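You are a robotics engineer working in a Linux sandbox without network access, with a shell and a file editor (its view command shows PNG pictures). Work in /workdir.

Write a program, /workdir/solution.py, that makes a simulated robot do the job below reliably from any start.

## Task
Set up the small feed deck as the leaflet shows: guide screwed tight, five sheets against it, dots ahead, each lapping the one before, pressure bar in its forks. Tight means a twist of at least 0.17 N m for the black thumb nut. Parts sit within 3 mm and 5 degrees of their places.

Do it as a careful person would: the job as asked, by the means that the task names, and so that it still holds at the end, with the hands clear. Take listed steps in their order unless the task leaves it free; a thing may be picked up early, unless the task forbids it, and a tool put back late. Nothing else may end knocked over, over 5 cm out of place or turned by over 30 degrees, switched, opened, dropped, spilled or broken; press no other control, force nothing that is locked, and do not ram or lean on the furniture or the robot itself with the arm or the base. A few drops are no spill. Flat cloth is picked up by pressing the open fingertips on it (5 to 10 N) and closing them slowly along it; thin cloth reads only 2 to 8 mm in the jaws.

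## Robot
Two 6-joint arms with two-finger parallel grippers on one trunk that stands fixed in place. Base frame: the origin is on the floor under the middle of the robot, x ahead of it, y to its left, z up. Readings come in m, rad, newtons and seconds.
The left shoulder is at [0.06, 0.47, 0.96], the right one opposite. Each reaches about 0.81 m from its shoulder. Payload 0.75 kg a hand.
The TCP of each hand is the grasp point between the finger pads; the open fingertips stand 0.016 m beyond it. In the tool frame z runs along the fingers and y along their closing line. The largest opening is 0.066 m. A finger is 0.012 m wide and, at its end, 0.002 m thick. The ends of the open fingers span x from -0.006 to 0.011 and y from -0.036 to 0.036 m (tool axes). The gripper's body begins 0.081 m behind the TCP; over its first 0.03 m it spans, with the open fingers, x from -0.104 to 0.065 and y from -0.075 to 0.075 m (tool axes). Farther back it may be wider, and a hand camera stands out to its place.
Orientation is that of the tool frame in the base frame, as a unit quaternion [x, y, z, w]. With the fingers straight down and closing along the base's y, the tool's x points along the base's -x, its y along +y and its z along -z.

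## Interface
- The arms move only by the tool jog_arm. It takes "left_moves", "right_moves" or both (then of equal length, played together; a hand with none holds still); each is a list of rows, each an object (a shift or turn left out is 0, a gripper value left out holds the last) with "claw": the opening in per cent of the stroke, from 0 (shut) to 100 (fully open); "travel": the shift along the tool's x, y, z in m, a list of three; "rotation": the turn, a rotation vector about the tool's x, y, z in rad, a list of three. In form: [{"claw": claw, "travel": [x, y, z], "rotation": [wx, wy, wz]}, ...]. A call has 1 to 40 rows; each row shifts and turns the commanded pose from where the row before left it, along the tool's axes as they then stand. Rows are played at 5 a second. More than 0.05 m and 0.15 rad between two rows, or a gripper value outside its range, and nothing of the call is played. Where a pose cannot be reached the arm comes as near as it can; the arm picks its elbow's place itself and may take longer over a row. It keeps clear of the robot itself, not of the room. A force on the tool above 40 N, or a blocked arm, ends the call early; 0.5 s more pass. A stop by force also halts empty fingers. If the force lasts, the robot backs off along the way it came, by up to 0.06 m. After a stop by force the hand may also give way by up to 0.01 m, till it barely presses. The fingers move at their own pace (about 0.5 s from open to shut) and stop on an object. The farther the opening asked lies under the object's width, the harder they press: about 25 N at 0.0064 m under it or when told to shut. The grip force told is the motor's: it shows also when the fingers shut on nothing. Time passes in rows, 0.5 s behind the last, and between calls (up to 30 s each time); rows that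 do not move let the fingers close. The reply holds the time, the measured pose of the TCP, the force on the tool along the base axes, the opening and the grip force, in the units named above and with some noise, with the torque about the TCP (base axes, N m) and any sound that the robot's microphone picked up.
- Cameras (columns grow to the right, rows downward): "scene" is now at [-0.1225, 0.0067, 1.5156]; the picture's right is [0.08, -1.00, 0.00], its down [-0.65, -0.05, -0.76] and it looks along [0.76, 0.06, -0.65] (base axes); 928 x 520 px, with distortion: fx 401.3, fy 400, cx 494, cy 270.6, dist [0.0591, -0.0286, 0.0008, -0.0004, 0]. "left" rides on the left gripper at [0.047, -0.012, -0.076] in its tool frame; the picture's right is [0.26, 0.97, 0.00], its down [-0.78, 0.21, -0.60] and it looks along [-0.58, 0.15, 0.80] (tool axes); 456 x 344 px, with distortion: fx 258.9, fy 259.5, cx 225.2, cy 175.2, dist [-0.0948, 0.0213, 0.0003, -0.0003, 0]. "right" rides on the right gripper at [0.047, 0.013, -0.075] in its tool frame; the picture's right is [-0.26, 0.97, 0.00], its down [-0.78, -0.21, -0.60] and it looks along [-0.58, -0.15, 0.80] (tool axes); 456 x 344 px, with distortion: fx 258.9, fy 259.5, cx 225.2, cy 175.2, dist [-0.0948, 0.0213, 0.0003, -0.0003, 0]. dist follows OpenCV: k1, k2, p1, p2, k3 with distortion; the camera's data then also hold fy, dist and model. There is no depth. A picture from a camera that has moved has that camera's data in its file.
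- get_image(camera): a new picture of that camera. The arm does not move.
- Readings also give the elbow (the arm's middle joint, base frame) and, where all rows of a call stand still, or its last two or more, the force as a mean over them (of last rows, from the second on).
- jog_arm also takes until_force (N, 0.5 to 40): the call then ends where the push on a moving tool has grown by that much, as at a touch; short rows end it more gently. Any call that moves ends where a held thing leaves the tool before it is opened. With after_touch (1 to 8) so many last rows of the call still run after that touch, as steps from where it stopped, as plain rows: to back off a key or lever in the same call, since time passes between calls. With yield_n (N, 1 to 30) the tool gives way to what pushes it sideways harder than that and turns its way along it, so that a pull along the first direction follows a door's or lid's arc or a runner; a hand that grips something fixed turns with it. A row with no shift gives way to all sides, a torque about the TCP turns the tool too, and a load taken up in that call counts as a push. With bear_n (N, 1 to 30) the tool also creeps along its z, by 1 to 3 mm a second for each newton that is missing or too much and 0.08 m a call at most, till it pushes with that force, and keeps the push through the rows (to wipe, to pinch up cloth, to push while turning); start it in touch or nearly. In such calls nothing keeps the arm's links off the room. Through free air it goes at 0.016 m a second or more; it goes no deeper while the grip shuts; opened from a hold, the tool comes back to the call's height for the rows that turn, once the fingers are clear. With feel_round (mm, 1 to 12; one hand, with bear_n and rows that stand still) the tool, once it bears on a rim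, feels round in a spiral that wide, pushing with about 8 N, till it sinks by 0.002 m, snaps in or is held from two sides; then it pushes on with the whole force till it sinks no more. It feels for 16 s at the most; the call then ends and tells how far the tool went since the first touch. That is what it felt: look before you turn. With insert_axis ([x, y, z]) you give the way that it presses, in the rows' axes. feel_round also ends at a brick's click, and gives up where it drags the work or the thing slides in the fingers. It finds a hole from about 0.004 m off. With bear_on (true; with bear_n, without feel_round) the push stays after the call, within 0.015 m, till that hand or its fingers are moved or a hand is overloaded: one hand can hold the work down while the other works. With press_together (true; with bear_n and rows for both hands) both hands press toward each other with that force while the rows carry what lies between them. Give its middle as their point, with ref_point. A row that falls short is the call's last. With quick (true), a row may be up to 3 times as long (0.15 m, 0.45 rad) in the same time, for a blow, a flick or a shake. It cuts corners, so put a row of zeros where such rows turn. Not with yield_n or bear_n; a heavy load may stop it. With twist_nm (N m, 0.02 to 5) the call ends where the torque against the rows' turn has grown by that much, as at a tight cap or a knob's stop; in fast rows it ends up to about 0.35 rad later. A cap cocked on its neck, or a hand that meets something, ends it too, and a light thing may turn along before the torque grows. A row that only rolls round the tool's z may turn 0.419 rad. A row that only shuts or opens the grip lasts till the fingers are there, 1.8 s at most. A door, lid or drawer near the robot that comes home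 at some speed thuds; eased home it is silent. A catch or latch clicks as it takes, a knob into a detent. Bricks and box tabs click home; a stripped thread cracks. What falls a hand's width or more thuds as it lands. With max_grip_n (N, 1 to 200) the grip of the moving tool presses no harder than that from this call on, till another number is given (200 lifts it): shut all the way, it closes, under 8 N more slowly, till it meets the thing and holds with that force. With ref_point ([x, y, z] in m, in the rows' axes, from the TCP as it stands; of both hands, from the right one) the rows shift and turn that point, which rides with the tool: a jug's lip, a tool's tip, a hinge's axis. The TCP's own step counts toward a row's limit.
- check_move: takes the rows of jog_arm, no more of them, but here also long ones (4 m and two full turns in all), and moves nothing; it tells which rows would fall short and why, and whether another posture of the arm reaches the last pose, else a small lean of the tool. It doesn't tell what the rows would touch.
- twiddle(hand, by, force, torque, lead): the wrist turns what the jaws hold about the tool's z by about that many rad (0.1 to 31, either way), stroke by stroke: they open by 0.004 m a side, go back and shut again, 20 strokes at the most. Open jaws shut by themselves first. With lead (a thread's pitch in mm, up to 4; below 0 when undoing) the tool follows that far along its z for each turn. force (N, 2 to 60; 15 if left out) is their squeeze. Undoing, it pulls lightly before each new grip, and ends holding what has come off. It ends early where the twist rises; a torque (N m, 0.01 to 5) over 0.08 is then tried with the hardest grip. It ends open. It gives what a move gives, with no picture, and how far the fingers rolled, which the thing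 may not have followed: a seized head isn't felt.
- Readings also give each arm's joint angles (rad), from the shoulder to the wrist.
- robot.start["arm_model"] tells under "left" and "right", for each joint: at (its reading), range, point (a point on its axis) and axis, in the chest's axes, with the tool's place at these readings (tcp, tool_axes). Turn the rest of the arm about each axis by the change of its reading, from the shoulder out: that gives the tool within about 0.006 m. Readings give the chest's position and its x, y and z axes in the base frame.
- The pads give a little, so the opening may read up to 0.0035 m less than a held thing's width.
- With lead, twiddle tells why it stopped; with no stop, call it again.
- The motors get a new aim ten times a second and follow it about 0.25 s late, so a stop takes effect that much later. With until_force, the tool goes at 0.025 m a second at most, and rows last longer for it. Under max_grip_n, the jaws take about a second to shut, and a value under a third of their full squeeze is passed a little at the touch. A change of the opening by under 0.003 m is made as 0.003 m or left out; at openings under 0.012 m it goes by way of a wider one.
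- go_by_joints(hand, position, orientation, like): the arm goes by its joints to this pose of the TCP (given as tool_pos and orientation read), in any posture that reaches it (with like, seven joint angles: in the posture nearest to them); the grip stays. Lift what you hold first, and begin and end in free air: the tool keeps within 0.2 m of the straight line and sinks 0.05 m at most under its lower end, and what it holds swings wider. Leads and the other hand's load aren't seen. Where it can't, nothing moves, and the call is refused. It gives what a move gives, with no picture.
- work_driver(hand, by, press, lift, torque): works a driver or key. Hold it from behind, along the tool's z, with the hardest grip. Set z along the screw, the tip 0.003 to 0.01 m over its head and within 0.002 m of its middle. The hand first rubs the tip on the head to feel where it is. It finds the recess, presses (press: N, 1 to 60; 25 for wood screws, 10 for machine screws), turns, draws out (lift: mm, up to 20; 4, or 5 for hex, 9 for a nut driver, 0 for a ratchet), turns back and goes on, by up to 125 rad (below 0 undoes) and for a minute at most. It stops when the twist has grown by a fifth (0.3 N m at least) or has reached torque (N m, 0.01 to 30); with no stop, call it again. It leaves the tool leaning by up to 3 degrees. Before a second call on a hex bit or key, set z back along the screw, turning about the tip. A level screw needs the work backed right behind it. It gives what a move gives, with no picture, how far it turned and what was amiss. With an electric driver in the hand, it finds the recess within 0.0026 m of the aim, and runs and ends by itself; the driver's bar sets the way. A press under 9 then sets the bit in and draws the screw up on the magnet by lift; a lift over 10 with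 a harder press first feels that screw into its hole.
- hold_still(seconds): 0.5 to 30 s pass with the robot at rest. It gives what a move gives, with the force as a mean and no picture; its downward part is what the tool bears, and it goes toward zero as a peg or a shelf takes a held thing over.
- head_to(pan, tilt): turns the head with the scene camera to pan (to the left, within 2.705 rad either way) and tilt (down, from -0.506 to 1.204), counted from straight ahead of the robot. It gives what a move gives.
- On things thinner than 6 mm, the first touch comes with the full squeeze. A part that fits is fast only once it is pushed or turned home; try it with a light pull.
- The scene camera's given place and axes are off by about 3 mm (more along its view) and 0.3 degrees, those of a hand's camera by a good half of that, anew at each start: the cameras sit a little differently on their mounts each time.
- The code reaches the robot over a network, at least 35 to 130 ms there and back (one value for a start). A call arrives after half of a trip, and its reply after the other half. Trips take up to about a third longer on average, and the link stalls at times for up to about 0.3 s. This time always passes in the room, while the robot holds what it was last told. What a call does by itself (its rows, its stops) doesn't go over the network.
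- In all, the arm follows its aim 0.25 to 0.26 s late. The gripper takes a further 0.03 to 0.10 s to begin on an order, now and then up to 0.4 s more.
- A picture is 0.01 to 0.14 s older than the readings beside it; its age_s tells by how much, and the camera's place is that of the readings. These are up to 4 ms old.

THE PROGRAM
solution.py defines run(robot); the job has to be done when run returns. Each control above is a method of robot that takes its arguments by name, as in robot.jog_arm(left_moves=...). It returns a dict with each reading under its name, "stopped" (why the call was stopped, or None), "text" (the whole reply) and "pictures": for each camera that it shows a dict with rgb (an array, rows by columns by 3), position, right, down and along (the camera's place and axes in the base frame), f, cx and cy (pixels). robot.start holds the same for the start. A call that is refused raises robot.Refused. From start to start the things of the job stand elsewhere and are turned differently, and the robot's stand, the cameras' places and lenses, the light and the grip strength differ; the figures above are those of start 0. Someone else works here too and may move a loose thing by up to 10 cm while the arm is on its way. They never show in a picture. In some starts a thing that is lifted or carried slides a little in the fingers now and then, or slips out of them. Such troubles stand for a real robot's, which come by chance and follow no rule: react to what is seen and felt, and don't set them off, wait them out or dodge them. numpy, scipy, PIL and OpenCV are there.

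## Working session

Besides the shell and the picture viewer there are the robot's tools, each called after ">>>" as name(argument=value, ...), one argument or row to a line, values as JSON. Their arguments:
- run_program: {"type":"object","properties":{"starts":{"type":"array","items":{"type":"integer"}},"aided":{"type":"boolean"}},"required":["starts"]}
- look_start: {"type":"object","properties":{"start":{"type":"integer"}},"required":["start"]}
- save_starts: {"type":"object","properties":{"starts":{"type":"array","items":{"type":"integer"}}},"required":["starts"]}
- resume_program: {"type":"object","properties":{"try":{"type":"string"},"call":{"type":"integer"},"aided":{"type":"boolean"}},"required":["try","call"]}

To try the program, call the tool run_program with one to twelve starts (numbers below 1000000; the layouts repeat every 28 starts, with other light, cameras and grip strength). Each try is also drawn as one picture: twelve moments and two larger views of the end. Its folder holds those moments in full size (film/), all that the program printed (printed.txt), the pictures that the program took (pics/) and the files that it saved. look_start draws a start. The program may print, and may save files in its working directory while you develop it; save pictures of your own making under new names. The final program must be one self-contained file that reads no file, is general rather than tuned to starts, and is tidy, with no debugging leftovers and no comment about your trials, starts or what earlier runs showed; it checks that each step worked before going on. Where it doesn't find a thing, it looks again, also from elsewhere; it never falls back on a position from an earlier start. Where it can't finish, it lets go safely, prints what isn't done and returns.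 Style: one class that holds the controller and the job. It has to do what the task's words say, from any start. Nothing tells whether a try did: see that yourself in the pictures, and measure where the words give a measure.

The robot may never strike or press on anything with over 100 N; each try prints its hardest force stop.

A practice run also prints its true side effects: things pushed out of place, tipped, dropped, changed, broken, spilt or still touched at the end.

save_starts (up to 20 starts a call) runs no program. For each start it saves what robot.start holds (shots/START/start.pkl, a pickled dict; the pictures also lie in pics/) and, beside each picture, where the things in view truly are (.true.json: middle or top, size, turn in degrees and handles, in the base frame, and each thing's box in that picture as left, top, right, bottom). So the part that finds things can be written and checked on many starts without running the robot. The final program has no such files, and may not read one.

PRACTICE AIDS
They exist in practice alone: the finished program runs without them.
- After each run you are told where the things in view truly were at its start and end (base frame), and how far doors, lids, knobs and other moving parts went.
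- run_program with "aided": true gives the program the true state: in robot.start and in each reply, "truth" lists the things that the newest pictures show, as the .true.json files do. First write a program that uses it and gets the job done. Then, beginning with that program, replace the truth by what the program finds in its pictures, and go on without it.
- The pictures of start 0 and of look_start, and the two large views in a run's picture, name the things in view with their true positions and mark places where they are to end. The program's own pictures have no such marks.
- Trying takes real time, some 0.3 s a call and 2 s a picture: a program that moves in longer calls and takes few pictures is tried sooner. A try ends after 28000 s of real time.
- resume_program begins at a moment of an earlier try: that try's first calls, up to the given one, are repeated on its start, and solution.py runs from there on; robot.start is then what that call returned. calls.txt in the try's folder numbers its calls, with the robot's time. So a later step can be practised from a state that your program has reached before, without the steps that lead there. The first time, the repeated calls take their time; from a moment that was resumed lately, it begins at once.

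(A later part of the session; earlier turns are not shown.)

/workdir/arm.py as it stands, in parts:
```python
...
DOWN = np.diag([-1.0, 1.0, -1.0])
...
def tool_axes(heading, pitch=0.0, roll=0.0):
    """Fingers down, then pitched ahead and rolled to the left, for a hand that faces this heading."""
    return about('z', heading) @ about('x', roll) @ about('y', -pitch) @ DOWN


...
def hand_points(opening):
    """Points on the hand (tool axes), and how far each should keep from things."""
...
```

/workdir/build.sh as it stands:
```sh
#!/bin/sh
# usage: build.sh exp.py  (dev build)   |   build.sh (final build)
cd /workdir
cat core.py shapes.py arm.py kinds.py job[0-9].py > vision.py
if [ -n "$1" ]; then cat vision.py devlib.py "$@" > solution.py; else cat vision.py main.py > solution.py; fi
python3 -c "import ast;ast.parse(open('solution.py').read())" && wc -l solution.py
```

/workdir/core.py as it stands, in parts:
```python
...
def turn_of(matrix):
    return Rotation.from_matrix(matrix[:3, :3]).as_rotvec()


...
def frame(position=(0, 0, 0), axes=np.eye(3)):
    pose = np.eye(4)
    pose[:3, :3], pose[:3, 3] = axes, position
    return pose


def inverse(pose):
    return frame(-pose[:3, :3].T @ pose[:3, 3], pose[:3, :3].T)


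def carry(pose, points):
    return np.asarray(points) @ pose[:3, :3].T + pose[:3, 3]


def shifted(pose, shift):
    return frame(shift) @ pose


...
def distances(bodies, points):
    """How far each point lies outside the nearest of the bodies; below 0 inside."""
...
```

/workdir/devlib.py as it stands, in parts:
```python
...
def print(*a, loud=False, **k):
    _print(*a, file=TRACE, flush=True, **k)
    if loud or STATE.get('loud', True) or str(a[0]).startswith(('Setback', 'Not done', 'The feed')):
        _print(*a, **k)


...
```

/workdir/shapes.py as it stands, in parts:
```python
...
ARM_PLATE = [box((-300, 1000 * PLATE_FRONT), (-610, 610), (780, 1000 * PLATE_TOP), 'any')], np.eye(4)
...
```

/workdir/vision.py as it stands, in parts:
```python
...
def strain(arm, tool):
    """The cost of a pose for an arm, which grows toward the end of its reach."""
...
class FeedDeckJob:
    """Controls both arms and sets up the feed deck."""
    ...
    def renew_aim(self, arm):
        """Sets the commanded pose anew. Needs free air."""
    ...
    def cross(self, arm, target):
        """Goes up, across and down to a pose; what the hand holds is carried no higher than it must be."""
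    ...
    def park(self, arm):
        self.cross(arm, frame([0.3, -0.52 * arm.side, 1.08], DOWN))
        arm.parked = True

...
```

```bash
cd /workdir && cat job3.py main.py devlib.py
```

```text
    # ------------------------------------------------------------ the guide

    def fit_guide(self):
        """Stirs the guide on the tops of the studs till both holes take them, and lowers it onto the bed."""
        place = self.deck @ GUIDE_PLACE
        guide = self.part_for('guide', KINDS.guide, place)
        if not self.lies_at(guide, place):
            arm = self.fetch(guide, place).arm
            aim = place @ pose_at((0, 0, 2, -2)[self.setbacks % 4], 0, 0)
            self.insert(arm, aim, (26, 23, 20.5, 18), 0.8, 0.4, 1.5)
            for height, radius in ((16, 2.0), (14.5, 3.0), (13, 3.5)):
                self.stir(arm, radius * MM, 0.012)
                self.insert(arm, aim, [height], 1.5, 0.8, 2.0)
            self.insert(arm, place, [10], 2.0, 1.0)
            if not self.lower(arm, place, (7, 4, 0.5), 2.0, 1.0) and self.pried(arm, 0.7):
                raise RuntimeError('the guide is jammed on the studs')
            self.let_go(arm, guide.kind.release)
            self.confirm(guide, place)
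        guide.pose = place

    # ------------------------------------------------------------ the nuts

    def on_thread(self, stud, turns):
        """The pose of a nut that has made so many turns on a stud."""
        return self.deck @ pose_at(*stud, BED + PLATE + max(THREAD - turns, 0))

    def set_nut(self, stud):
        """Puts a nut on the tip of a stud, where it drops onto the start of the thread."""
        top, start = self.deck @ pose_at(*stud, STUD_TOP), self.on_thread(stud, 0)
        nut = self.part_for(stud, KINDS.nut, start)
        nut.turns = 0.0
        if self.lies_at(nut, start):
            return
        plan = self.fetch(nut, top)
        arm = plan.arm

        def sunk():
            return (top[2, 3] - nut.pose[2, 3]) / MM

        for _ in range(4):
            self.go(arm, shifted(plan.end @ arm.grip, 0.012 * UP), 0.01)
            self.check_hold(arm)
            self.insert(arm, plan.end, (9, 6, 3), 0.6, 3)
            self.steer(arm, [joints_to(arm, shifted(arm.tool, -depth * MM * UP)) for depth in (3, 6, 9)])
            if sunk() < 4:
                down = (-UP @ arm.tool[:3, :3]).tolist()
                self.play(arm, [arm.aim] * 5, bear_n=5, feel_round=4, insert_axis=down)
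                self.forget_aim(arm)
            if sunk() >= 4:
                break
        else:
            raise RuntimeError('the nut did not find its stud')
        self.let_go(arm, nut.kind.release)
        self.confirm(nut, start)

    def plan_strokes(self, nut):
        """The arm and the grip that turn a nut farthest at a stroke, and the headings between which they do."""
        pace = np.radians(3)
        best, headings = SimpleNamespace(cost=np.inf), np.arange(-70, 71) * pace
        for arm in self.arms:
            outward = nut.pose[:3, 3] - shoulder_of(arm.side)
            middle = np.argmin(np.abs(headings - np.arctan2(outward[1], outward[0]) + yaw_of(nut.pose)))
            for pitch, floor in STROKE_GRIPS:
                grip, ends = grip_at(-2 if pitch == 0 else 0, 0, floor, 0, pitch), []
                for way in (1, -1):
                    count = 0
                    for heading in headings[middle::way][:42 if pitch == 0 else 23]:
                        tool = nut.pose @ frame(axes=about('z', heading)) @ grip
                        if strain(arm, tool) == np.inf or not self.clear(tool, nut.kind.release, nut, nut.pose):
                            break
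                        count += 1
                    ends.append(headings[middle] + way * pace * (count - 1))
                cost = 230 / (ends[0] - ends[1]) + 2 * pitch + 20 * floor if ends[0] > ends[1] + 0.4 else np.inf
                if cost < best.cost:
                    best = SimpleNamespace(cost=cost, arm=arm, grip=grip, first=ends[0], last=ends[1])
        return best

    def swing(self, nut, plan, heading, pace=0.13):
        """The tool's poses on its way round a nut to a heading."""
        now = self.heading_on(nut, plan)
        return [nut.pose @ frame(axes=about('z', angle)) @ plan.grip
                for angle in np.linspace(now, heading, int(abs(heading - now) / pace) + 2)[1:]]

    @staticmethod
    def heading_on(nut, plan):
        middle = (plan.first + plan.last) / 2
        return middle + yaw_of(frame(axes=about('z', -middle)) @ inverse(nut.pose) @ plan.arm.tool @ inverse(plan.grip))

    def take_nut(self, nut, plan, heading):
        """Opens the fingers, swings them round a nut to a heading and grips it there."""
        for _ in range(3):
            poses = self.swing(nut, plan, heading)
            self.follow(plan.arm, [nut.kind.release] + poses)
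            self.reach(plan.arm, poses[-1], 1.6, 1.6, 4)
            self.set_opening(plan.arm, 0.0, max_grip_n=nut.kind.force)
            if self.holds(plan.arm, nut.kind):
                return
        nut.lost = True
        raise RuntimeError('the nut was not between the fingers')

    def stroke(self, nut, plan, angle, pace=0.13, **options):
        """Turns the gripped nut clockwise by up to this angle; gives the twist at the end, or None after a stop."""
        start = self.heading_on(nut, plan)
        poses = self.swing(nut, plan, max(start - angle, plan.last), pace)
        reply = self.steer(plan.arm, [joints_to(plan.arm, pose) for pose in poses], **options)[0]
        if reply['stopped'] and 'torque' not in reply['stopped']:
            raise RuntimeError('the turning of the nut was stopped: ' + reply['stopped'])
        nut.turns += (start - self.heading_on(nut, plan)) / (2 * np.pi)
        return None if reply['stopped'] else reply[plan.arm.name + '_wrist_torque'][2]

    def screw_nut(self, stud):
        """Runs a nut down stroke by stroke till it is snug, and then twists it tight with a fresh grip."""
        seat = self.on_thread(stud, THREAD)
        nut = self.part_for(stud, KINDS.nut, self.on_thread(stud, self.part_of(stud).turns))
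        if np.linalg.norm(gap(nut.pose, seat)[:2]) > 8 * MM:
            self.set_nut(stud)
        nut.pose = seat
        plan = self.plan_strokes(nut)
        if plan.cost == np.inf:
            raise RuntimeError('no hand can turn the nut')
        nut.pose = self.on_thread(stud, min(nut.turns, THREAD - 1))
        arm, grip = plan.arm, frame(axes=about('z', plan.first)) @ plan.grip
        self.travel(arm, self.vantage(nut.pose @ grip, nut))
        self.locate_hand(arm, self.look(arm))
        self.come_down(arm, nut, grip, nut.kind.release, watch=False)
        friction, twist, limit = [0.08], 0.0, max(nut.turns + 0.7, THREAD + 1.7)
        while twist < TIGHT or nut.turns < THREAD - 1:
            if nut.turns > limit:
                raise RuntimeError('the nut does not come tight')
            nut.pose = self.on_thread(stud, min(nut.turns, THREAD - 1))
            self.take_nut(nut, plan, plan.first)
            twist, idle = 0.0, self.stroke(nut, plan, 2 * np.pi, twist_nm=SNUG)
            if idle is None:
                self.take_nut(nut, plan, min(max(self.heading_on(nut, plan), plan.last + 0.7), plan.first))
                twist = (self.stroke(nut, plan, 0.5, 0.05) or 0.0) - np.median(friction)
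            elif nut.turns < THREAD - 1:
                friction.append(idle)
        self.let_go(arm, nut.kind.release)
        self.confirm(nut, seat)
        nut.pose, nut.landmark = seat, True

    # ------------------------------------------------------------ the sheets and the bar

    def sheet_place(self, number):
        """Against the guide, with the tail at a red mark and the front edge on the sheet before."""
        lap = np.degrees(np.arcsin(SHEET_THICKNESS / SHEET_STEP)) if number else 0.0
        return self.deck @ pose_at(TAILS[number] + SHEET_HALF_WIDTH, SHEET_Y, BELT, -90) @ raised_ways([0], [lap])[0][1]

    def push_sheet(self, sheet, place):
        """Pushes a sheet that lies a little short of its place ahead by its tail, with the shut fingertips."""
        short, aside = (inverse(self.deck)[:3, :3] @ gap(sheet.pose, place)[:3])[:2]
        if not 1.2 * MM < short < 0.012 or abs(aside) > 2.4 * MM or abs(gap(sheet.pose, place)[5]) > 0.06:
            return False
        level = frame([*sheet.pose[:2, 3], self.ground() + BELT * MM], about('z', yaw_of(sheet.pose)))
        options = [(cost + strain(arm, level @ tip), arm, level @ tip) for cost, tip in PUSH_TIPS for arm in self.arms
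                   if self.clear(level @ tip, 0.0, sheet, sheet.pose)]
        cost, arm, start = min(options, key=lambda option: option[0], default=(np.inf, None, None))
        if cost == np.inf:
            return False
        self.travel(arm, self.vantage(start, sheet))
        self.locate_hand(arm, self.look(arm))
        self.come_down(arm, sheet, inverse(sheet.pose) @ start, 0.0, watch=False)
        for left in (2.5, 1.0, 0.0):
            end = shifted(start, (PUSH_GAP * MM + short - left * MM) * self.deck[:3, 0])
            self.settle(arm, end, (0.5, 2), 1.5, 2, tries=3)
        self.go(arm, start, 0.004)
        self.let_go(arm, 0.0)
        return True

    def lay_sheet(self, sheet, place):
        """Lowers a sheet beside the guide, moves it up to the wall and lets go."""
        plan = self.fetch(sheet, place)
        arm, aside = plan.arm, shifted(plan.end, -2 * MM * self.deck[:3, 1])
        self.insert(arm, aside, (20, 12, 6), 1.2, 0.8, 2)
        self.check_hold(arm)
        self.insert(arm, aside, [1.5], 1.0, 0.6, 2)
        self.reach(arm, shifted(plan.end, 0.7 * MM * self.deck[:3, 1]) @ arm.grip, (0.6, 1.0), 1.4, 0.6)
        self.let_go(arm, sheet.kind.release)

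    def fit_bar(self, bar, place):
        """Lowers the pressure bar into both forks."""
        plan = self.fetch(bar, place)
        self.insert(plan.arm, plan.end, (26, 20), 0.8, 0.3)
        self.check_hold(plan.arm)
        self.insert(plan.arm, plan.end, (17, 14), 0.7, 0.3)
        self.insert(plan.arm, plan.end, (10, 6, 3), 1.2, 0.5)
        self.settle(plan.arm, shifted(plan.end, MM * UP) @ plan.arm.grip, (1.5, 0.6), 1.5, 0.6, tries=5)
        self.let_go(plan.arm, bar.kind.release)

    def put_aside(self, part):
        """Takes a part off the deck, back to where it first lay."""
        if part.lost:
            self.search(part)
        plan = self.fetch(part, part.home)
        self.put_down(plan.arm, plan.end)
        part.pose = part.home

    def lay(self, layer):
        """Sees to it that a sheet, or on top of them the bar, lies at its place. What is in its way is taken off first."""
        kind, place = (KINDS.sheet, self.sheet_place(layer)) if layer < len(TAILS) else (KINDS.bar, self.deck @ BAR_PLACE)
        part = self.part_for(layer, kind, place)
        if self.lies_at(part, place):
            return
        for other in [other for above in range(len(TAILS), layer, -1) for other in self.on_deck() if other.task == above]:
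            self.put_aside(other)
        if kind is KINDS.bar:
            self.fit_bar(part, place)
        elif not self.push_sheet(part, place):
            self.lay_sheet(part, place)
        self.confirm(part, place)

    def stack(self, count, check=False):
        """Lays what is missing of so many layers; after a setback, or when asked to, it looks them all over again."""
        for layer in range(count):
            if not (self.part_of(layer) and self.part_of(layer).placed):
                self.lay(layer)
        for layer in range(count if check or self.setbacks else 0):
            self.lay(layer)

    # ------------------------------------------------------------ the whole job

    def free_hands(self):
        """Puts back what a hand still holds, draws the hands up and opens them."""
        for arm in self.arms:
            if arm.held:
                pose, tool = arm.origin
                self.go(arm, shifted(arm.tool, 0.03 * UP), 0.01)
                self.travel(arm, shifted(tool, 0.03 * UP))
                arm.grip = inverse(pose) @ tool
                self.put_down(arm, shifted(pose, 2 * MM * UP))
            elif arm.tool[2, 3] < self.ground() + 0.1:
                self.let_go(arm, min(arm.width + 0.016, FULL_OPENING))
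            elif arm.width < FULL_OPENING - 3 * MM:
                self.set_opening(arm, FULL_OPENING)

    def attempt(self, step, *arguments):
        """Tries a step till it works; after a setback it first frees the hands and looks at the deck anew."""
        reasons = []
        while len(reasons) < ATTEMPTS and all(reasons.count(reason) < REPEATS for reason in reasons):
            self.setbacks = len(reasons)
            try:
                if self.setbacks:
                    self.free_hands()
                    self.find_deck()
                step(*arguments)
                return True
            except (RuntimeError, self.robot.Refused) as setback:
                print('Setback: %s.' % setback)
                reasons.append(str(setback))
        return False

    def steps(self):
        steps = [('finding the deck and the parts', self.survey), ('the guide on its studs', self.fit_guide)]
        for name, stud in zip(('far', 'near'), STUDS):
            steps += [('the %s nut on its stud' % name, self.set_nut, stud), ('the %s nut tight' % name, self.screw_nut, stud)]
        layers = ['sheet %d' % (number + 1) for number in range(len(TAILS))] + ['the pressure bar in its forks']
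        steps += [(name, self.stack, number + 1) for number, name in enumerate(layers)]
        return steps + [('the last check of the sheets and the bar', self.stack, len(layers), True)]

    def withdraw(self):
        self.free_hands()
        for arm in self.arms:
            if not arm.parked:
                self.park(arm)

    def run(self):
        steps = self.steps()
        while steps and self.attempt(*steps[0][1:]):
            steps.pop(0)
        self.attempt(self.withdraw)
        print('Not done: %s.' % ', '.join(step[0] for step in steps) if steps else 'The feed deck is set up.')


def run(robot):
    FeedDeckJob(robot).run()


# ================================================================ development only
import pickle, time, copy, traceback, os
np.set_printoptions(suppress=True, precision=2, linewidth=200)
LOG = []      # pictures
STATE = {'calls': 0}
_print = print
TRACE = open('trace.txt', 'w')


def print(*a, loud=False, **k):
    _print(*a, file=TRACE, flush=True, **k)
    if loud or STATE.get('loud', True) or str(a[0]).startswith(('Setback', 'Not done', 'The feed')):
        _print(*a, **k)


def mm(pose):
    return np.r_[pose[:3, 3] * 1000, np.degrees(turn_of(pose))]


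def gmm(a, b):
    g = gap(a, b)
    return np.r_[g[:3] * 1000, np.degrees(g[3:])]


RNG = np.random.default_rng()


def inject(kw):
    job = STATE.get('job')
    arm = next((a for a in job.arms if a.held), None) if job else None
    if arm is None:
        STATE['fuse'] = None
        return False
    rows = kw.get(arm.name + '_moves')
    kind = arm.held.kind
    if STATE.get('fuse') is None:
        go = RNG.random() < DROPS.get(kind.name, 0) and STATE.get('dropped', 0) < DROPS.get('max', 5) and STATE.get('n' + kind.name, 0) < DROPS.get('each', 3)
        STATE['fuse'] = int(RNG.integers(*DROPS.get('rows', (2, 26)))) if go else 10 ** 6
    if not rows or 'bear_n' in kw:
        return False
    if STATE['fuse'] >= len(rows):
        STATE['fuse'] -= len(rows)
        return False
    k = STATE['fuse']
    STATE['fuse'] = 10 ** 6
    STATE['dropped'] = STATE.get('dropped', 0) + 1
    STATE['n' + kind.name] = STATE.get('n' + kind.name, 0) + 1
    rows = [dict(r) for r in rows[:k + 3]]
    rows[k]['claw'] = min(100.0, 100 * (kind.width + 0.012) / 0.066)
    kw[arm.name + '_moves'] = rows + [{}, {'claw': 0.0}]
    print('   INJECT drop of %s at call %d row %d' % (kind.name, STATE['calls'] + 1, k))
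    STATE.setdefault('drops', []).append(kind.name[0])
    return True


class Spy:
    def __init__(self, robot):
        self._r = robot
        self.start = robot.start
        self.Refused = robot.Refused
        self.last = robot.start
        self.truth = robot.start.get('truth')

    def __getattr__(self, name):
        f = getattr(self._r, name)

        def call(**kw):
            cut = inject(kw) if name == 'jog_arm' else False
            r = f(**kw)
            if cut:
                r['stopped'] = 'the held thing has left the tool (injected)'
            STATE['calls'] += 1
            if 'truth' in r:
                self.truth = r['truth']
            if name == 'get_image':
                LOG.append(dict(call=STATE['calls'], cam=kw['camera'], picture=r['pictures'][kw['camera']], truth=r.get('truth'), fits=[],
                                last={k: v for k, v in self.last.items() if k not in ('pictures', 'truth', 'text')}))
            elif 'time_s' in r:
                self.last = r
                if r.get('stopped'):
                    print('   [%d] %s stopped: %s' % (STATE['calls'], name, r['stopped']))
                if 'sound' in r and r['sound']:
                    print('   [%d] sound: %s' % (STATE['calls'], r['sound']))
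            return r
        return call


_fit_edges = fit_edges


def fit_edges(view, fitted, others, pivot, spread, *a, **k):
    r = _fit_edges(view, fitted, others, pivot, spread, *a, **k)
    for i in range(len(LOG) - 1, max(-1, len(LOG) - 8), -1):
        e = LOG[i]
        if e['picture']['rgb'].shape == view.rgb.shape and np.array_equal(e['picture']['rgb'][::40, ::40], view.rgb[::40, ::40]):
            name = next((n for n in ('DECK', 'GUIDE', 'FITTED_GUIDE', 'NUT', 'SHEET', 'BAR') if len(globals()[n]) == len(fitted[0][0]) and np.allclose(globals()[n][0].high, fitted[0][0][0].high)), '?')
            e['fits'].append(dict(name=name, pose=view.pose.copy(), hidden=view.hidden, fitted=copy.deepcopy([p for _, p in fitted]), step=r.step, share=r.share, count=r.count,
                                  pivot=np.array(pivot), spread=spread,
                                  px=r.edges.pixels if hasattr(r, 'edges') else np.zeros((0, 2)), good=r.good))
            if STATE.get('verbose', True):
                print('      pic %d %s fit %s share %.2f n %d step %s' % (i, e['cam'], name, r.share, r.count, np.r_[r.step[:3] * 1000, np.degrees(r.step[3:])].round(1)))
            break
    return r


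def checkpoint(job, name):
    state = {k: v for k, v in vars(job).items() if k != 'robot'}
    pickle.dump((STATE['calls'], state), open('ck_%s.pkl' % name, 'wb'))
    print('== checkpoint %s at call %d, t %.0f' % (name, STATE['calls'], job.robot.last['time_s']))


def restore(cls, robot, path):
    job = cls.__new__(cls)
    STATE['calls'], state = pickle.load(open(path, 'rb'))
    vars(job).update(state)
    job.robot = robot
    for p in job.parts:
        p.kind = getattr(KINDS, p.kind.name)
    return job


def part_of(job, name, i=0):
    return [p for p in job.parts if p.kind.name == name][i]


def ondeck(job, pose):
    return mm(inverse(job.deck) @ pose)


def truth_of(job, name, near=None):
    T = [t for t in (job.robot.truth or []) if name in t['name']]
    if near is not None:
        T.sort(key=lambda t: np.linalg.norm(np.array(t['centre']) - near))
    return T


def run(robot):
    spy = Spy(robot)
    t0 = time.process_time()
    try:
        dev_run(spy)
    except Exception:
        print(traceback.format_exc()[-700:], loud=True)
    finally:
        pickle.dump(LOG, open('log.pkl', 'wb'))
        print('calls %d pictures %d cpu %.0f t %.0f' % (STATE['calls'], len(LOG), time.process_time() - t0, spy.last['time_s']), loud=True)


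def tr(job, name, near=None):
    return [(t['centre'], t['yaw'], t['tilt']) for t in truth_of(job, name, near)[:1]]
```

```bash
cd /workdir && sed -i 's/^DROPS = .*/DROPS = {}/' full.py && ./build.sh full.py && cat sb.py && python3 sb.py runs/044_start43 "Setback" 6 1 | cut -c1-220 | head -150
```

```text
2024 solution.py
"""python3 sb.py RUN [pattern] [before] [after]: context of each setback"""
import sys,glob,re
d=glob.glob('runs/%s'%sys.argv[1])[0]; L=[l.rstrip() for l in open(d+'/trace.txt')]
pat=sys.argv[2] if len(sys.argv)>2 else ''; nb=int(sys.argv[3]) if len(sys.argv)>3 else 7; na=int(sys.argv[4]) if len(sys.argv)>4 else 0
skip=r'steer |travel $|free_hands|let_go $|pick raised' if len(sys.argv)<6 else r'zzzz'
L=[l for l in L if not re.search(skip,l)]
for i,l in enumerate(L):
    if l.startswith('Setback') and re.search(pat,l):
        print('--',d[5:]); print('\n'.join(re.sub(r' +',' ',x)[:150] for x in L[max(i-nb,0):i+1]))
        if na: print('\n'.join(re.sub(r' +',' ',x)[:150] for x in [x for x in L[i+1:] if not re.search(r' pic |settle|held [0-9]',x)][:na]))Traceback (most recent call last):
  File "/workdir/sb.py", line 3, in <module>
    d=glob.glob('runs/%s'%sys.argv[1])[0]; L=[l.rstrip() for l in open(d+'/trace.txt')]
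      ~~~~~~~~~~~~~~~~~~~~~~~~~~~~~~~~^^^
IndexError: list index out of range
```

```bash
cd /workdir && python3 sb.py 044_start43 "deck is not|no hand|did not follow|does not get|left the" 9 0 | cut -c1-200 | head -150
```

```text
-- 044_start43
 [172-173] stroke turns 6.29 0.14 [-164.0] w 23.4 miss [-0.26 0.9 -0.62] F [3.4, -4.4, -1.0] T [0.06, -0.01, 0.14]
 [174-174] settle True [-0.49 -0.73 -0.1 0.26 -0.04 0.46]
 [176] jog_arm stopped: stopped in row 7 (left hand): the torque grew by the amount asked; the commanded pose is now the measured one
 [175-176] stroke turns 6.40 None [-165.0] w 18.2 miss [-9.98 -6.47 -0.39] F [-1.2, 1.0, 0.2] T [0.05, 0.2, -0.27]
 [177-178] settle True [-1.01 -0.93 -0.2 0.19 0.15 0.38]
 [179-180] stroke turns 6.48 0.11 [-165.0] w 23.1 miss [-4.03 -0.27 -0.4 ] F [-2.8, -1.3, 1.0] T [0.01, -0.07, 0.11]
 [181-182] settle True [-1.12 -1.06 -1.63 -0.14 0.09 0.45]
 [184] jog_arm stopped: stopped in row 12 (left hand): the held thing left the tool; the commanded pose is now the measured one
 [183-184] stroke raised the turning of the nut was stopped: stopped in row 12 (left hand): the held thing left the tool; the commanded pose is now th
Setback: the turning of the nut was stopped: stopped in row 12 (left hand): the held thing left the tool; the commanded pose is now the measured one.
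-- 044_start43
 pic 31 right fit DECK share 0.53 n 46 step [ 0.2 -0.2 0.5 -0.1 -0.1 0. ]
 pic 31 right fit NUT share 0.81 n 94 step [-0.4 -0. -0.1 -0.1 -0.1 0. ]
 pic 31 right fit NUT share 0.83 n 96 step [ 1.5 -2. -0.1 -0.1 -0.1 0. ]
 pic 31 right fit NUT share 0.80 n 93 step [-0. 0. -0. -0.1 -0.1 -0. ]
 [232-232] recognise True nut [-163.68 -200.92 -0.02 -0.13 -0.11 0. ] err [ -0.6 0.2 0. 0. 0.2 168. 0.1]
 [233-234] settle True [ 1.18 -1.01 2.67 -0.15 -0.47 -0.33]
 pic 32 right fit NUT share 0.76 n 86 step [-0.1 -0.2 -0.1 -0.2 -0.1 -0. ]
 pic 33 right fit NUT share 0.79 n 87 step [-0.6 0.4 -0.2 -0.3 -0.2 -0. ]
 [237-247] settle False [ 2.5 0.62 2.11 0.62 -0.28 -0.54]
Setback: the right hand does not get where it should.
-- 044_start43
 held 267 nut err [ 0.1 0.6 -0.8 1. 0.8 -162. -0.5] w 23.8 z 24
 [253-267] pick
 held 268 nut err [ -1.1 0.1 -1. 0. 0.2 123. -76.1] w 23.8 z 87
 [267-268] travel
 pic 38 right fit DECK share 0.98 n 299 step [ 0.3 -0.1 -0.4 -0. -0. -0.1]
 pic 38 right fit NUT share 0.65 n 52 step [-0.4 -1. 0.3 0. -0. 0. ]
 pic 38 right fit NUT share 0.65 n 52 step [-0.4 -1. 0.5 -0.2 -0.1 0. ]
 [268-269] check_hold None held [-72.76 89.32 87.55 -0.03 -0.18 -76.12] w 23.8 F [-6.2, -10.3, 0.1]
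 held 270 nut err [ 0.2 1. -1.9 0. 0.1 123. -75.6] w 23.8 z 67
Setback: the right arm did not follow.
-- 044_start43
 pic 116 scene fit BAR share 0.26 n 47 step [-8.3 -2.7 -1.9 0.3 -0.1 -3.3]
 pic 116 scene fit BAR share 0.23 n 148 step [-0.8 0.1 -0.2 -3.9 4.5 -2.8]
 pic 116 scene fit BAR share 0.28 n 175 step [ 2.7 1.4 0.2 1.8 -1.2 -0.7]
 pic 116 scene fit BAR share 0.29 n 170 step [ 2.6 2.3 0.4 -0.3 0.1 4.9]
 pic 116 scene fit BAR share 0.38 n 192 step [-5.2 1. -0.8 5.4 -0.1 3.3]
 pic 116 scene fit BAR share 0.55 n 89 step [ 0.3 -0.2 -0.2 0.1 -0.1 0.4]
 [609-610] travel
 pic 117 left fit DECK share 0.31 n 68 step [-0.7 -3. 6.9 0.4 -0.5 -0.4]
 [607-611] search raised the deck is not where it should be
Setback: the deck is not where it should be.
-- 044_start43
 [609-610] travel
 pic 117 left fit DECK share 0.31 n 68 step [-0.7 -3. 6.9 0.4 -0.5 -0.4]
 [607-611] search raised the deck is not where it should be
Setback: the deck is not where it should be.
 pic 118 scene fit DECK share 0.54 n 392 step [11.7 1.4 -6.5 -0.1 -0.2 0.1]
 pic 118 scene fit DECK share 0.52 n 374 step [ 9.8 1.5 -8.5 0. 0. 0. ]
 pic 118 scene fit DECK share 0.37 n 268 step [ 4.8 1.5 -8. -0. -0. 0. ]
 [614-614] lies_at False bar [ 165.84 24.13 21.57 -2.73 -1.31 -128.77] err [ -57.8 -25.4 44.4 75. 2.4 -90. -128.7]
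 [614-614] plan inf
Setback: no hand can take the bar to its place.
-- 044_start43
 pic 120 scene fit BAR share 0.26 n 54 step [-2.4 -9.8 -0.9 0.1 -0. 1. ]
 pic 120 scene fit BAR share 0.37 n 228 step [-0.8 2. -0.9 -1.4 3.6 3.5]
 pic 120 scene fit BAR share 0.26 n 146 step [ 4. -3. 0.9 -5.4 1.7 -5.3]
 pic 120 scene fit BAR share 0.29 n 183 step [ 4.5 4. 0.3 -0.2 0.1 2.7]
 pic 120 scene fit BAR share 0.14 n 81 step [-2. 0.1 -0.7 1.9 0.6 3.7]
 pic 120 scene fit BAR share 0.53 n 87 step [ 0.1 0.1 -0.2 0.2 -0.1 0.1]
 [618-619] travel
 pic 121 left fit DECK share 0.32 n 75 step [ 1.5 -1.6 2.7 0.3 -0.5 -0.4]
 [616-620] search raised the deck is not where it should be
Setback: the deck is not where it should be.
-- 044_start43
 [618-619] travel
 pic 121 left fit DECK share 0.32 n 75 step [ 1.5 -1.6 2.7 0.3 -0.5 -0.4]
 [616-620] search raised the deck is not where it should be
Setback: the deck is not where it should be.
 pic 122 scene fit DECK share 0.54 n 394 step [11.7 1.4 -6.6 -0.1 -0.2 0.1]
 pic 122 scene fit DECK share 0.52 n 377 step [ 9.7 1.5 -8.5 0. 0. 0. ]
 pic 122 scene fit DECK share 0.37 n 269 step [ 4.7 1.5 -8. -0. -0. 0. ]
 [623-623] lies_at False bar [ 165.64 24. 21.77 -2.66 -1.28 -128.36] err [ -57.6 -25.3 44.2 75. 2.4 -90. -128.3]
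 [623-623] plan inf
Setback: no hand can take the bar to its place.
-- 044_start43
 pic 124 scene fit BAR share 0.49 n 89 step [ 4.1 -9.2 0.7 0.1 -0.1 -2. ]
 pic 124 scene fit BAR share 0.36 n 219 step [-0.6 2. -0.9 -1.2 3.4 3.7]
 pic 124 scene fit BAR share 0.22 n 120 step [ 0.1 -0.5 0.5 3.1 -0.1 0.3]
 pic 124 scene fit BAR share 0.24 n 140 step [ 1. -1. 0.6 -0. 0. -1. ]
 pic 124 scene fit BAR share 0.31 n 195 step [ 3.8 -4.9 0.5 -2.6 1.9 -1.6]
 pic 124 scene fit BAR share 0.52 n 87 step [ 0.1 0.2 -0.2 0.1 -0.1 0. ]
 [627-628] travel
 pic 125 left fit DECK share 0.30 n 66 step [-0.3 -2.7 6.5 0.4 -0.4 -0.5]
 [625-629] search raised the deck is not where it should be
Setback: the deck is not where it should be.
-- 044_start43
 [627-628] travel
 pic 125 left fit DECK share 0.30 n 66 step [-0.3 -2.7 6.5 0.4 -0.4 -0.5]
 [625-629] search raised the deck is not where it should be
Setback: the deck is not where it should be.
 pic 126 scene fit DECK share 0.54 n 393 step [11.7 1.4 -6.5 -0.1 -0.2 0.1]
 pic 126 scene fit DECK share 0.52 n 376 step [ 9.7 1.5 -8.4 0. 0. 0.1]
 pic 126 scene fit DECK share 0.37 n 269 step [ 4.7 1.6 -8. -0. -0. 0. ]
 [632-632] lies_at False bar [ 165.58 23.99 21.8 -2.64 -1.28 -128.26] err [ -57.5 -25.3 44.2 75. 2.4 -90. -128.2]
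 [632-632] plan inf
Setback: no hand can take the bar to its place.
```

```bash
cd /workdir && grep -n "did not follow" runs/044_start43/trace.txt; awk '/\[253-267\] pick/{f=1} f{print} /did not follow/{if(f)exit}' runs/044_start43/trace.txt | cut -c1-220; sed -n '265,272p' runs/044_start43/calls.txt | cut -c1-300; echo; awk '/\[233-234\] settle/{f=1} f{print} /does not get/{if(f)exit}' runs/044_start43/trace.txt | cut -c1-220; grep -c "" runs/044_start43/trace.txt; grep -n "INJECT" runs/044_start43/trace.txt
```

```text
543:Setback: the right arm did not follow.
  [253-267] pick 
         held 268 nut err [ -1.1   0.1  -1.    0.    0.2 123.  -76.1] w 23.8 z 87
         steer 268 want [212,365,-977,-11,-148,1598] miss [-7,4,-7,-7,0,17] lead [64,39,14,-22,-26,26] way [1,1,-1,-1,1,1] reach 572
  [267-268] travel 
      pic 38 right fit DECK share 0.98 n 299 step [ 0.3 -0.1 -0.4 -0.  -0.  -0.1]
      pic 38 right fit NUT share 0.65 n 52 step [-0.4 -1.   0.3  0.  -0.   0. ]
      pic 38 right fit NUT share 0.65 n 52 step [-0.4 -1.   0.5 -0.2 -0.1  0. ]
  [268-269] check_hold None held [-72.76  89.32  87.55  -0.03  -0.18 -76.12] w 23.8 F [-6.2, -10.3, 0.1]
         held 270 nut err [  0.2   1.   -1.9   0.    0.1 123.  -75.6] w 23.8 z 67
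         steer 270 want [4,26,21,22,-37,-41] miss [0,0,-1,-6,-4,13] lead [70,36,20,-22,-26,25] way [1,1,1,1,-1,-1] reach 569
Setback: the right arm did not follow.
265 580.7 s jog_arm
266 581.8 s jog_arm
267 583.2 s jog_arm
268 587.1 s jog_arm
269 587.2 s get_image
270 588.7 s jog_arm
271 590.1 s jog_arm
272 591.0 s jog_arm

  [233-234] settle True [ 1.18 -1.01  2.67 -0.15 -0.47 -0.33]
      pic 32 right fit NUT share 0.76 n 86 step [-0.1 -0.2 -0.1 -0.2 -0.1 -0. ]
         steer 236 want [-1,56,-7,49,-22,-64] miss [-2,1,-5,-11,1,14] lead [11,2,-6,21,-16,-8] way [-1,1,-1,1,-1,-1] reach 333
      pic 33 right fit NUT share 0.79 n 87 step [-0.6  0.4 -0.2 -0.3 -0.2 -0. ]
         steer 238 want [7,6,4,11,-9,-11] miss [-9,-6,-3,6,4,-9] lead [12,2,-2,29,-17,-18] way [1,1,1,1,-1,-1] reach 329
         steer 239 want [8,6,4,-5,-5,7] miss [-8,-6,-2,11,2,-9] lead [18,7,0,29,-20,-11] way [1,1,1,-1,-1,1] reach 328
         steer 240 want [8,6,2,-10,-3,8] miss [-8,-6,-3,6,4,-4] lead [25,12,2,21,-22,-4] way [1,1,1,-1,-1,1] reach 327
         steer 241 want [7,6,4,-3,-4,0] miss [-7,-6,-3,4,3,-1] lead [31,16,4,16,-25,-1] way [1,1,1,-1,-1,0] reach 327
         steer 242 want [7,6,3,-3,-3,0] miss [-7,-6,-3,4,3,-1] lead [37,21,6,12,-27,-1] way [1,1,1,-1,-1,0] reach 326
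         steer 243 want [7,6,3,-3,-3,0] miss [-7,-6,-3,4,3,0] lead [42,25,8,9,-30,-1] way [1,1,1,-1,-1,0] reach 325
         steer 244 want [6,6,3,-4,-3,0] miss [-6,-5,-2,5,2,-2] lead [48,30,10,6,-32,-1] way [1,1,1,-1,-1,0] reach 325
         steer 245 want [7,5,0,-12,0,9] miss [-7,-5,1,12,0,-10] lead [53,33,12,2,-34,-1] way [1,1,0,-1,0,1] reach 327
         steer 246 want [7,5,0,-11,0,9] miss [-6,-5,1,11,0,-9] lead [58,37,12,-8,-34,7] way [1,1,0,-1,0,1] reach 327
         steer 247 want [6,5,0,-10,0,7] miss [-6,-5,1,10,0,-8] lead [63,42,12,-17,-34,14] way [1,1,0,-1,0,1] reach 327
  [237-247] settle False [ 2.5   0.62  2.11  0.62 -0.28 -0.54]
         steer 248 want [0,0,0,0,0,0] miss [-57,-36,-4,52,23,-40] lead [12,2,-2,29,-17,-18] way [0,0,0,0,0,0] reach 330
  [230-248] pick raised the right hand does not get where it should
2252
617:   INJECT drop of nut at call 304 row 0
766:   INJECT drop of sheet at call 379 row 0
906:   INJECT drop of sheet at call 430 row 0
1289:   INJECT drop of bar at call 562 row 14
1465:   INJECT drop of bar at call 600 row 0
```

```bash
cd /workdir && for r in 044_start37 044_start52 043_start40; do echo == $r; python3 sb.py $r "does not get" 14 0 x | cut -c1-170; done
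```

```text
== 044_start37
-- 044_start37
 [158-159] stroke turns 2.73 0.08 [152.0] w 23.2 miss [0.22 0.94 0.2 ] F [1.5, 0.5, 3.0] T [-0.15, 0.18, 0.08]
 steer 160 want [-2,-8,18,2,-11,-4299] miss [-2,-2,1,3,-10,4] lead [0,-22,-11,0,-1,4] way [-1,1,-1,1,-1,-1] reach 589
 steer 161 want [2,1,1,-3,8,0] miss [-1,5,6,-3,-1,-2] lead [1,-20,-12,-2,3,1] way [1,1,1,-1,1,0] reach 588
 steer 162 want [0,-3,-8,5,2,0] miss [1,-1,-12,-4,11,-1] lead [2,-22,-17,0,3,1] way [0,-1,-1,1,1,0] reach 589
 steer 163 want [0,3,8,3,-7,0] miss [-1,1,7,5,-4,-1] lead [2,-22,-7,4,-1,1] way [0,1,1,1,-1,0] reach 588
 steer 164 want [0,-2,-3,-3,0,0] miss [1,1,-14,-2,11,2] lead [2,-22,-13,0,2,1] way [0,-1,-1,-1,0,0] reach 589
 steer 165 want [0,2,7,0,-5,0] miss [0,0,23,-1,-16,-1] lead [2,-23,-2,1,-4,1] way [0,1,1,0,-1,0] reach 588
 steer 166 want [0,-5,-13,0,8,0] miss [0,3,3,-1,1,1] lead [2,-23,-9,1,5,1] way [0,-1,-1,0,1,0] reach 588
 steer 167 want [0,-3,-4,0,0,0] miss [0,-4,0,0,2,0] lead [2,-25,-11,1,4,1] way [0,-1,-1,0,0,0] reach 589
 steer 168 want [0,2,4,0,-4,0] miss [0,2,17,-1,-9,-1] lead [2,-24,-11,1,4,1] way [0,1,1,0,-1,0] reach 587
 steer 169 want [0,-4,-13,0,6,0] miss [0,1,4,0,5,0] lead [2,-24,-12,1,6,1] way [0,-1,-1,0,1,0] reach 588
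 steer 170 want [0,-1,-5,3,-5,0] miss [0,-1,-10,4,2,-1] lead [2,-25,-15,1,2,1] way [0,-1,-1,1,-1,0] reach 589
 [160-170] settle False [ 0.83 2.22 3.25 0.72 -0.16 -0.13]
 steer 171 want [0,0,0,0,0,0] miss [0,-2,2,-1,5,0] lead [1,-20,-12,-2,3,1] way [0,0,0,0,0,0] reach 589
Setback: the right hand does not get where it should.
== 044_start52
-- 044_start52
 pic 36 right fit NUT share 0.69 n 96 step [-0. 0.4 -0. -0.2 -0. -0. ]
 steer 202 want [7,6,6,5,-13,0] miss [-6,-7,-6,-4,9,1] lead [1,-18,-1,2,3,6] way [1,1,1,1,-1,0] reach 248
 steer 203 want [6,7,6,3,-9,0] miss [-5,-5,-5,5,5,-1] lead [6,-13,3,5,-4,6] way [1,1,1,1,-1,0] reach 246
 steer 204 want [5,5,5,-4,-4,0] miss [-5,-5,-5,4,4,-1] lead [10,-9,7,1,-8,6] way [1,1,1,-1,-1,0] reach 245
 steer 205 want [5,5,5,-4,-4,0] miss [-4,-5,-5,4,4,0] lead [14,-5,11,-2,-11,6] way [1,1,1,-1,-1,0] reach 244
 steer 206 want [4,5,5,-4,-4,0] miss [-4,-5,-5,4,4,0] lead [17,-1,15,-5,-14,6] way [1,1,1,-1,-1,0] reach 243
 steer 207 want [4,5,5,-4,-4,0] miss [-4,-5,-5,4,4,0] lead [21,2,19,-9,-17,6] way [1,1,1,-1,-1,0] reach 242
 steer 208 want [4,5,5,-4,-4,0] miss [-4,-5,-5,4,4,0] lead [24,6,24,-12,-20,6] way [1,1,1,-1,-1,0] reach 241
 steer 209 want [4,5,5,-4,-4,0] miss [-4,-4,-5,5,3,0] lead [27,10,28,-15,-23,6] way [1,1,1,-1,-1,0] reach 239
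 steer 210 want [4,4,5,-5,-3,0] miss [-4,-4,-5,5,3,-3] lead [30,13,32,-19,-25,6] way [1,1,1,-1,-1,0] reach 238
 steer 211 want [3,4,6,-2,-3,0] miss [-3,-4,-6,2,3,0] lead [33,16,36,-23,-28,6] way [1,1,1,-1,-1,0] reach 237
 [201-211] settle False [ 2.65 1.54 1.91 0.43 -0.23 -0.27]
 steer 212 want [0,0,0,0,0,0] miss [-28,-25,-43,39,33,-10] lead [1,-18,-1,2,3,6] way [0,0,0,0,0,0] reach 251
 [193-212] pick raised the right hand does not get where it should
Setback: the right hand does not get where it should.
== 043_start40
-- 043_start40
 [110-113] settle True [ 0.4 0.05 1.06 -0.24 0.13 0.3 ]
 steer 114 want [1,16,24,17,-43,-18] miss [-1,1,-4,-2,1,6] lead [3,-24,-13,-1,-5,9] way [1,1,1,1,-1,-1] reach 594
 steer 115 want [1,3,6,4,-6,-9] miss [1,1,12,6,-16,-7] lead [4,-25,-10,0,-5,3] way [1,1,1,1,-1,-1] reach 593
 steer 116 want [-1,-3,-7,1,11,0] miss [1,-1,-47,-16,26,22] lead [3,-25,-20,0,3,9] way [-1,-1,-1,0,1,0] reach 595
 steer 117 want [0,7,28,0,-6,0] miss [0,-1,13,12,-9,-5] lead [3,-25,6,11,-13,-2] way [0,1,1,0,-1,0] reach 593
 steer 118 want [0,-1,-6,0,0,-10] miss [0,-1,-6,-5,-4,5] lead [3,-25,-5,4,-11,-2] way [0,-1,-1,0,0,-1] reach 594
 steer 119 want [-1,1,5,0,5,0] miss [1,4,-2,0,1,-6] lead [3,-25,0,5,-10,-6] way [-1,1,1,0,1,0] reach 593
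 steer 120 want [-1,-3,0,0,0,0] miss [1,4,10,-1,-9,-1] lead [2,-26,2,5,-11,-6] way [-1,-1,0,0,0,0] reach 594
 steer 121 want [-2,-5,-7,7,7,0] miss [2,4,3,1,0,1] lead [1,-29,0,5,-6,-6] way [-1,-1,-1,1,1,0] reach 594
 steer 122 want [-2,-4,-3,-1,0,0] miss [-1,3,-14,2,4,-2] lead [-1,-33,-3,5,-6,-6] way [-1,-1,-1,0,0,0] reach 594
 steer 123 want [1,0,6,-8,4,8] miss [-1,1,13,1,-3,-1] lead [-1,-35,9,5,-7,-6] way [1,0,1,-1,1,1] reach 593
 steer 124 want [2,-4,-7,0,-3,0] miss [0,0,-19,-5,8,2] lead [0,-35,-2,4,-4,-5] way [1,-1,-1,0,-1,0] reach 594
 [114-124] settle False [ 2.33 1.45 6.9 0.16 -0.46 0.16]
 steer 125 want [0,0,0,0,0,0] miss [1,0,-13,-11,4,9] lead [4,-25,-10,0,-5,3] way [0,0,0,0,0,0] reach 595
Setback: the right hand does not get where it should.
```

```bash
cd /workdir && cat > solution.py <<'EOF'
import numpy as np
from scipy.spatial.transform import Rotation
def run(robot):
    s = robot.start
    print(s['text'][:1500])
    print(list(s.keys()))
    R = Rotation.from_quat(s['right_orientation']).as_matrix()
    for d in ([-0.003, 0, -0.003], [-0.01, 0, 0], [0, 0, -0.005], [0.01, 0, 0.01]):
        r = robot.check_move(right_moves=[{'travel': (R.T @ np.array(d)).tolist()}])
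        print(d, {k: v for k, v in r.items() if k != 'pictures'})
    r = robot.jog_arm(right_moves=[{'travel': (R.T @ np.array([-0.003, 0, -0.003])).tolist()}])
    print(r['text'][:1200], r['stopped'])
EOF
```

```text
(no output)
```

>>> resume_program(
  try="runs/044_start43",
  call=240,
  aided=true,
)

```text
start 43: the program ran to its end; ended at 548 s after 5 calls; force stops 0; side effects: none; picture: runs/045_start43/film.png
truly, at the start (base frame, m): small feed deck middle [0.377, 0.05, 0.774], turned -90.0 degrees; aluminium guide middle [0.372, -0.145, 0.746], turned -90.0 degrees; small tag sheet middle [0.312, 0.24, 0.746], turned 2.0 degrees; small tag sheet middle [0.312, 0.324, 0.746], turned -1.0 degrees; small tag sheet middle [0.312, 0.408, 0.746], turned 1.0 degrees; small tag sheet middle [0.492, 0.298, 0.746], turned -2.0 degrees; small tag sheet middle [0.492, 0.382, 0.746], turned 1.0 degrees; pressure bar middle [0.402, -0.299, 0.758], turned 0.0 degrees; black thumb nut middle [0.455, -0.213, 0.743], turned -162.0 degrees; black thumb nut middle [0.213, -0.151, 0.743], turned 168.0 degrees; feed deck board middle [0.482, 0.05, 0.742], turned -90.0 degrees; feed deck leaflet middle [0.658, 0.05, 0.869], turned -90.0 degrees
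truly, at the end (base frame, m): small feed deck middle [0.377, 0.05, 0.774], turned -90.0 degrees; aluminium guide middle [0.38, 0.128, 0.782], turned -90.0 degrees; small tag sheet middle [0.312, 0.24, 0.746], turned 2.0 degrees; small tag sheet middle [0.312, 0.324, 0.746], turned -1.0 degrees; small tag sheet middle [0.312, 0.408, 0.746], turned 1.0 degrees; small tag sheet middle [0.492, 0.298, 0.746], turned -2.0 degrees; small tag sheet middle [0.492, 0.382, 0.746], turned 1.0 degrees; pressure bar middle [0.402, -0.299, 0.758], turned 0.0 degrees; black thumb nut middle [0.424, 0.14, 0.782], turned -168.0 degrees; black thumb nut middle [0.213, -0.151, 0.743], turned 168.0 degrees; feed deck board middle [0.482, 0.05, 0.742], turned -90.0 degrees; folded red t-shirt middle [0.381, -0.475, 0.761], turned -89.0 degrees; folded red t-shirt middle [0.38, -0.483, 0.74], turned -91.0 degrees
: 0, 'foot_top_z': [0.745, 0.748]}, {'name': 'small tag sheet', 'centre': [0.312, 0.324, 0.746], 'size': [0.16, 0.054, 0.003], 'yaw': -1.0, 'tilt': 0, 'foot_top_z': [0.745, 0.748]}, {'name': 'small tag sheet', 'centre': [0.312, 0.408, 0.746], 'size': [0.16, 0.054, 0.003], 'yaw': 1.0, 'tilt': 0, 'foot_top_z': [0.745, 0.748]}, {'name': 'small tag sheet', 'centre': [0.492, 0.298, 0.746], 'size': [0.16, 0.054, 0.003], 'yaw': -2.0, 'tilt': 0, 'foot_top_z': [0.745, 0.748]}, {'name': 'small tag sheet', 'centre': [0.492, 0.382, 0.746], 'size': [0.16, 0.054, 0.003], 'yaw': 1.0, 'tilt': 0, 'foot_top_z': [0.745, 0.748]}, {'name': 'pressure bar', 'centre': [0.402, -0.299, 0.758], 'size': [0.244, 0.044, 0.044], 'yaw': 0.0, 'tilt': 3, 'foot_top_z': [0.735, 0.781]}, {'name': 'black thumb nut', 'centre': [0.424, 0.14, 0.782], 'size': [0.025, 0.025, 0.014], 'yaw': -168.0, 'tilt': 0, 'foot_top_z':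 [0.775, 0.789]}, {'name': 'black thumb nut', 'centre': [0.213, -0.151, 0.743], 'size': [0.025, 0.025, 0.014], 'yaw': 168.0, 'tilt': 0, 'foot_top_z': [0.736, 0.75]}, {'name': 'feed deck board', 'centre': [0.482, 0.05, 0.742], 'size': [0.8, 0.56, 0.024], 'yaw': -90.0, 'tilt': 0, 'foot_top_z': [0.73, 0.754]}, {'name': 'folded red t-shirt', 'centre': [0.381, -0.475, 0.761], 'size': [0.189, 0.229, 0.021], 'yaw': -89.0, 'tilt': 0, 'foot_top_z': [0.751, 0.772]}, {'name': 'folded red t-shirt', 'centre': [0.38, -0.483, 0.74], 'size': [0.189, 0.229, 0.021], 'yaw': -91.0, 'tilt': 0, 'foot_top_z': [0.728, 0.752]}]}
time_s: 547.9
left_tool_pos: [0.3032, 0.5187, 1.0842]
left_orientation: [0.02, 1.0, -0.005, 0.014]
left_wrist_force: [-1.7, -0.7, -1.1]
left_wrist_torque: [0.02, 0.02, 0.03]
left_gripper_width: 0.066
left_gripper_force: 0.1
left_joint angles: [-0.209, -0.38, 0.0, 1.873, 0.014, 1.623, -0.25]
left_elbow: [0.0049, 0.458, 1.2608]
right_tool_pos: [0.2239, -0.1518, 0.7611]
right_orientation: [0.863, -0.444, -0.219, -0.102]
right_wrist_force: [0.5, 1.1, 1.4]
right_wrist_torque: [-0.01, 0.06, 0.04]
right_gripper_width: 0.0396
right_gripper_force: 0.1
right_joint angles: [0.834, 0.463, 0.0, 2.185, 0.927, 0.614, -2.162]
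right_elbow: [0.186, -0.331, 1.2019]
right hand out of reach, approached as far as the arm can: row 1 (row 1: the arm would meet the robot's body; short by 0.004 m and 0.0 rad)
right joints allow a turn about the tool's z of: [3.316, -0.873]
chest position: [-0.0, -0.0001, 0.96]
chest axes: [[1.0, 0.0, 0.0], [0.0, 1.0, 0.0], [0.0, 0.0, 1.0]]
head pan, tilt: [0.0, 0.949] None
```

```bash
cd /workdir && cat > e20.py <<'EOF'


def run(robot):
    import pickle, re
    job = FeedDeckJob(robot)
    job.robot.jog_arm  # noqa
    rng = np.random.default_rng(1)
    out = []
    for arm in job.arms:
        job.park(arm)
    for arm in job.arms:
        job.cross(arm, frame([0.36, -0.2 * arm.side, 0.95], DOWN))
        job.renew_aim(arm)
        n = 0
        while n < 260:
            p = np.array([rng.uniform(0.19, 0.3), -arm.side * rng.uniform(0.0, 0.42), rng.uniform(0.75, 0.80)])
            tool = frame(p, tool_axes(rng.uniform(-2.3, 2.3), np.radians(rng.choice([0, 10, 20, 30, 42, -15, -30]))))
            d = distances([ARM_PLATE], carry(tool, hand_points(0.04)[0])).min()
            if strain(arm, tool) == np.inf or not -0.01 < d < 0.05:
                continue
            n += 1
            stops = [shifted(tool, [0.1, 0, 0.12]), shifted(tool, [0.1, 0, 0.0]), tool]
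            rows, at = [], arm.aim
            for s in stops:
                step = inverse(at) @ s
                rows.append({'travel': step[:3, 3].tolist(), 'rotation': turn_of(step).tolist()})
                at = s
            try:
                t = robot.check_move(**{arm.name + '_moves': rows})['text']
            except robot.Refused as e:
                t = 'REFUSED %s' % e
            out.append((arm.side, tool, d, t))
        job.park(arm)
    pickle.dump(out, open('cm.pkl', 'wb'))
    print(out[0][3][:400])
EOF
cat core.py shapes.py arm.py kinds.py job[0-9].py e20.py > solution.py
```

```text
(no output)
```

>>> run_program(
  starts=[43],
  aided=true,
)

```text
start 43: the program ran to its end; ended at 81 s after 532 calls; force stops 0; side effects: none; picture: runs/046_start43/film.png
truly, at the start (base frame, m): small feed deck middle [0.377, 0.05, 0.774], turned -90.0 degrees; aluminium guide middle [0.372, -0.145, 0.746], turned -90.0 degrees; small tag sheet middle [0.312, 0.24, 0.746], turned 2.0 degrees; small tag sheet middle [0.312, 0.324, 0.746], turned -1.0 degrees; small tag sheet middle [0.312, 0.408, 0.746], turned 1.0 degrees; small tag sheet middle [0.492, 0.298, 0.746], turned -2.0 degrees; small tag sheet middle [0.492, 0.382, 0.746], turned 1.0 degrees; pressure bar middle [0.402, -0.299, 0.758], turned 0.0 degrees; black thumb nut middle [0.455, -0.213, 0.743], turned -162.0 degrees; black thumb nut middle [0.213, -0.151, 0.743], turned 168.0 degrees; feed deck board middle [0.482, 0.05, 0.742], turned -90.0 degrees; feed deck leaflet middle [0.658, 0.05, 0.869], turned -90.0 degrees
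truly, at the end (base frame, m): small feed deck middle [0.377, 0.05, 0.774], turned -90.0 degrees; aluminium guide middle [0.372, -0.145, 0.746], turned -90.0 degrees; small tag sheet middle [0.312, 0.24, 0.746], turned 2.0 degrees; small tag sheet middle [0.312, 0.324, 0.746], turned -1.0 degrees; small tag sheet middle [0.312, 0.408, 0.746], turned 1.0 degrees; small tag sheet middle [0.492, 0.298, 0.746], turned -2.0 degrees; small tag sheet middle [0.492, 0.382, 0.746], turned 1.0 degrees; pressure bar middle [0.402, -0.299, 0.758], turned 0.0 degrees; black thumb nut middle [0.455, -0.213, 0.743], turned -162.0 degrees; black thumb nut middle [0.213, -0.151, 0.743], turned 168.0 degrees; folded red t-shirt middle [0.381, -0.475, 0.761], turned -89.0 degrees; folded red t-shirt middle [0.38, -0.483, 0.74], turned -91.0 degrees
every row is in reach
```

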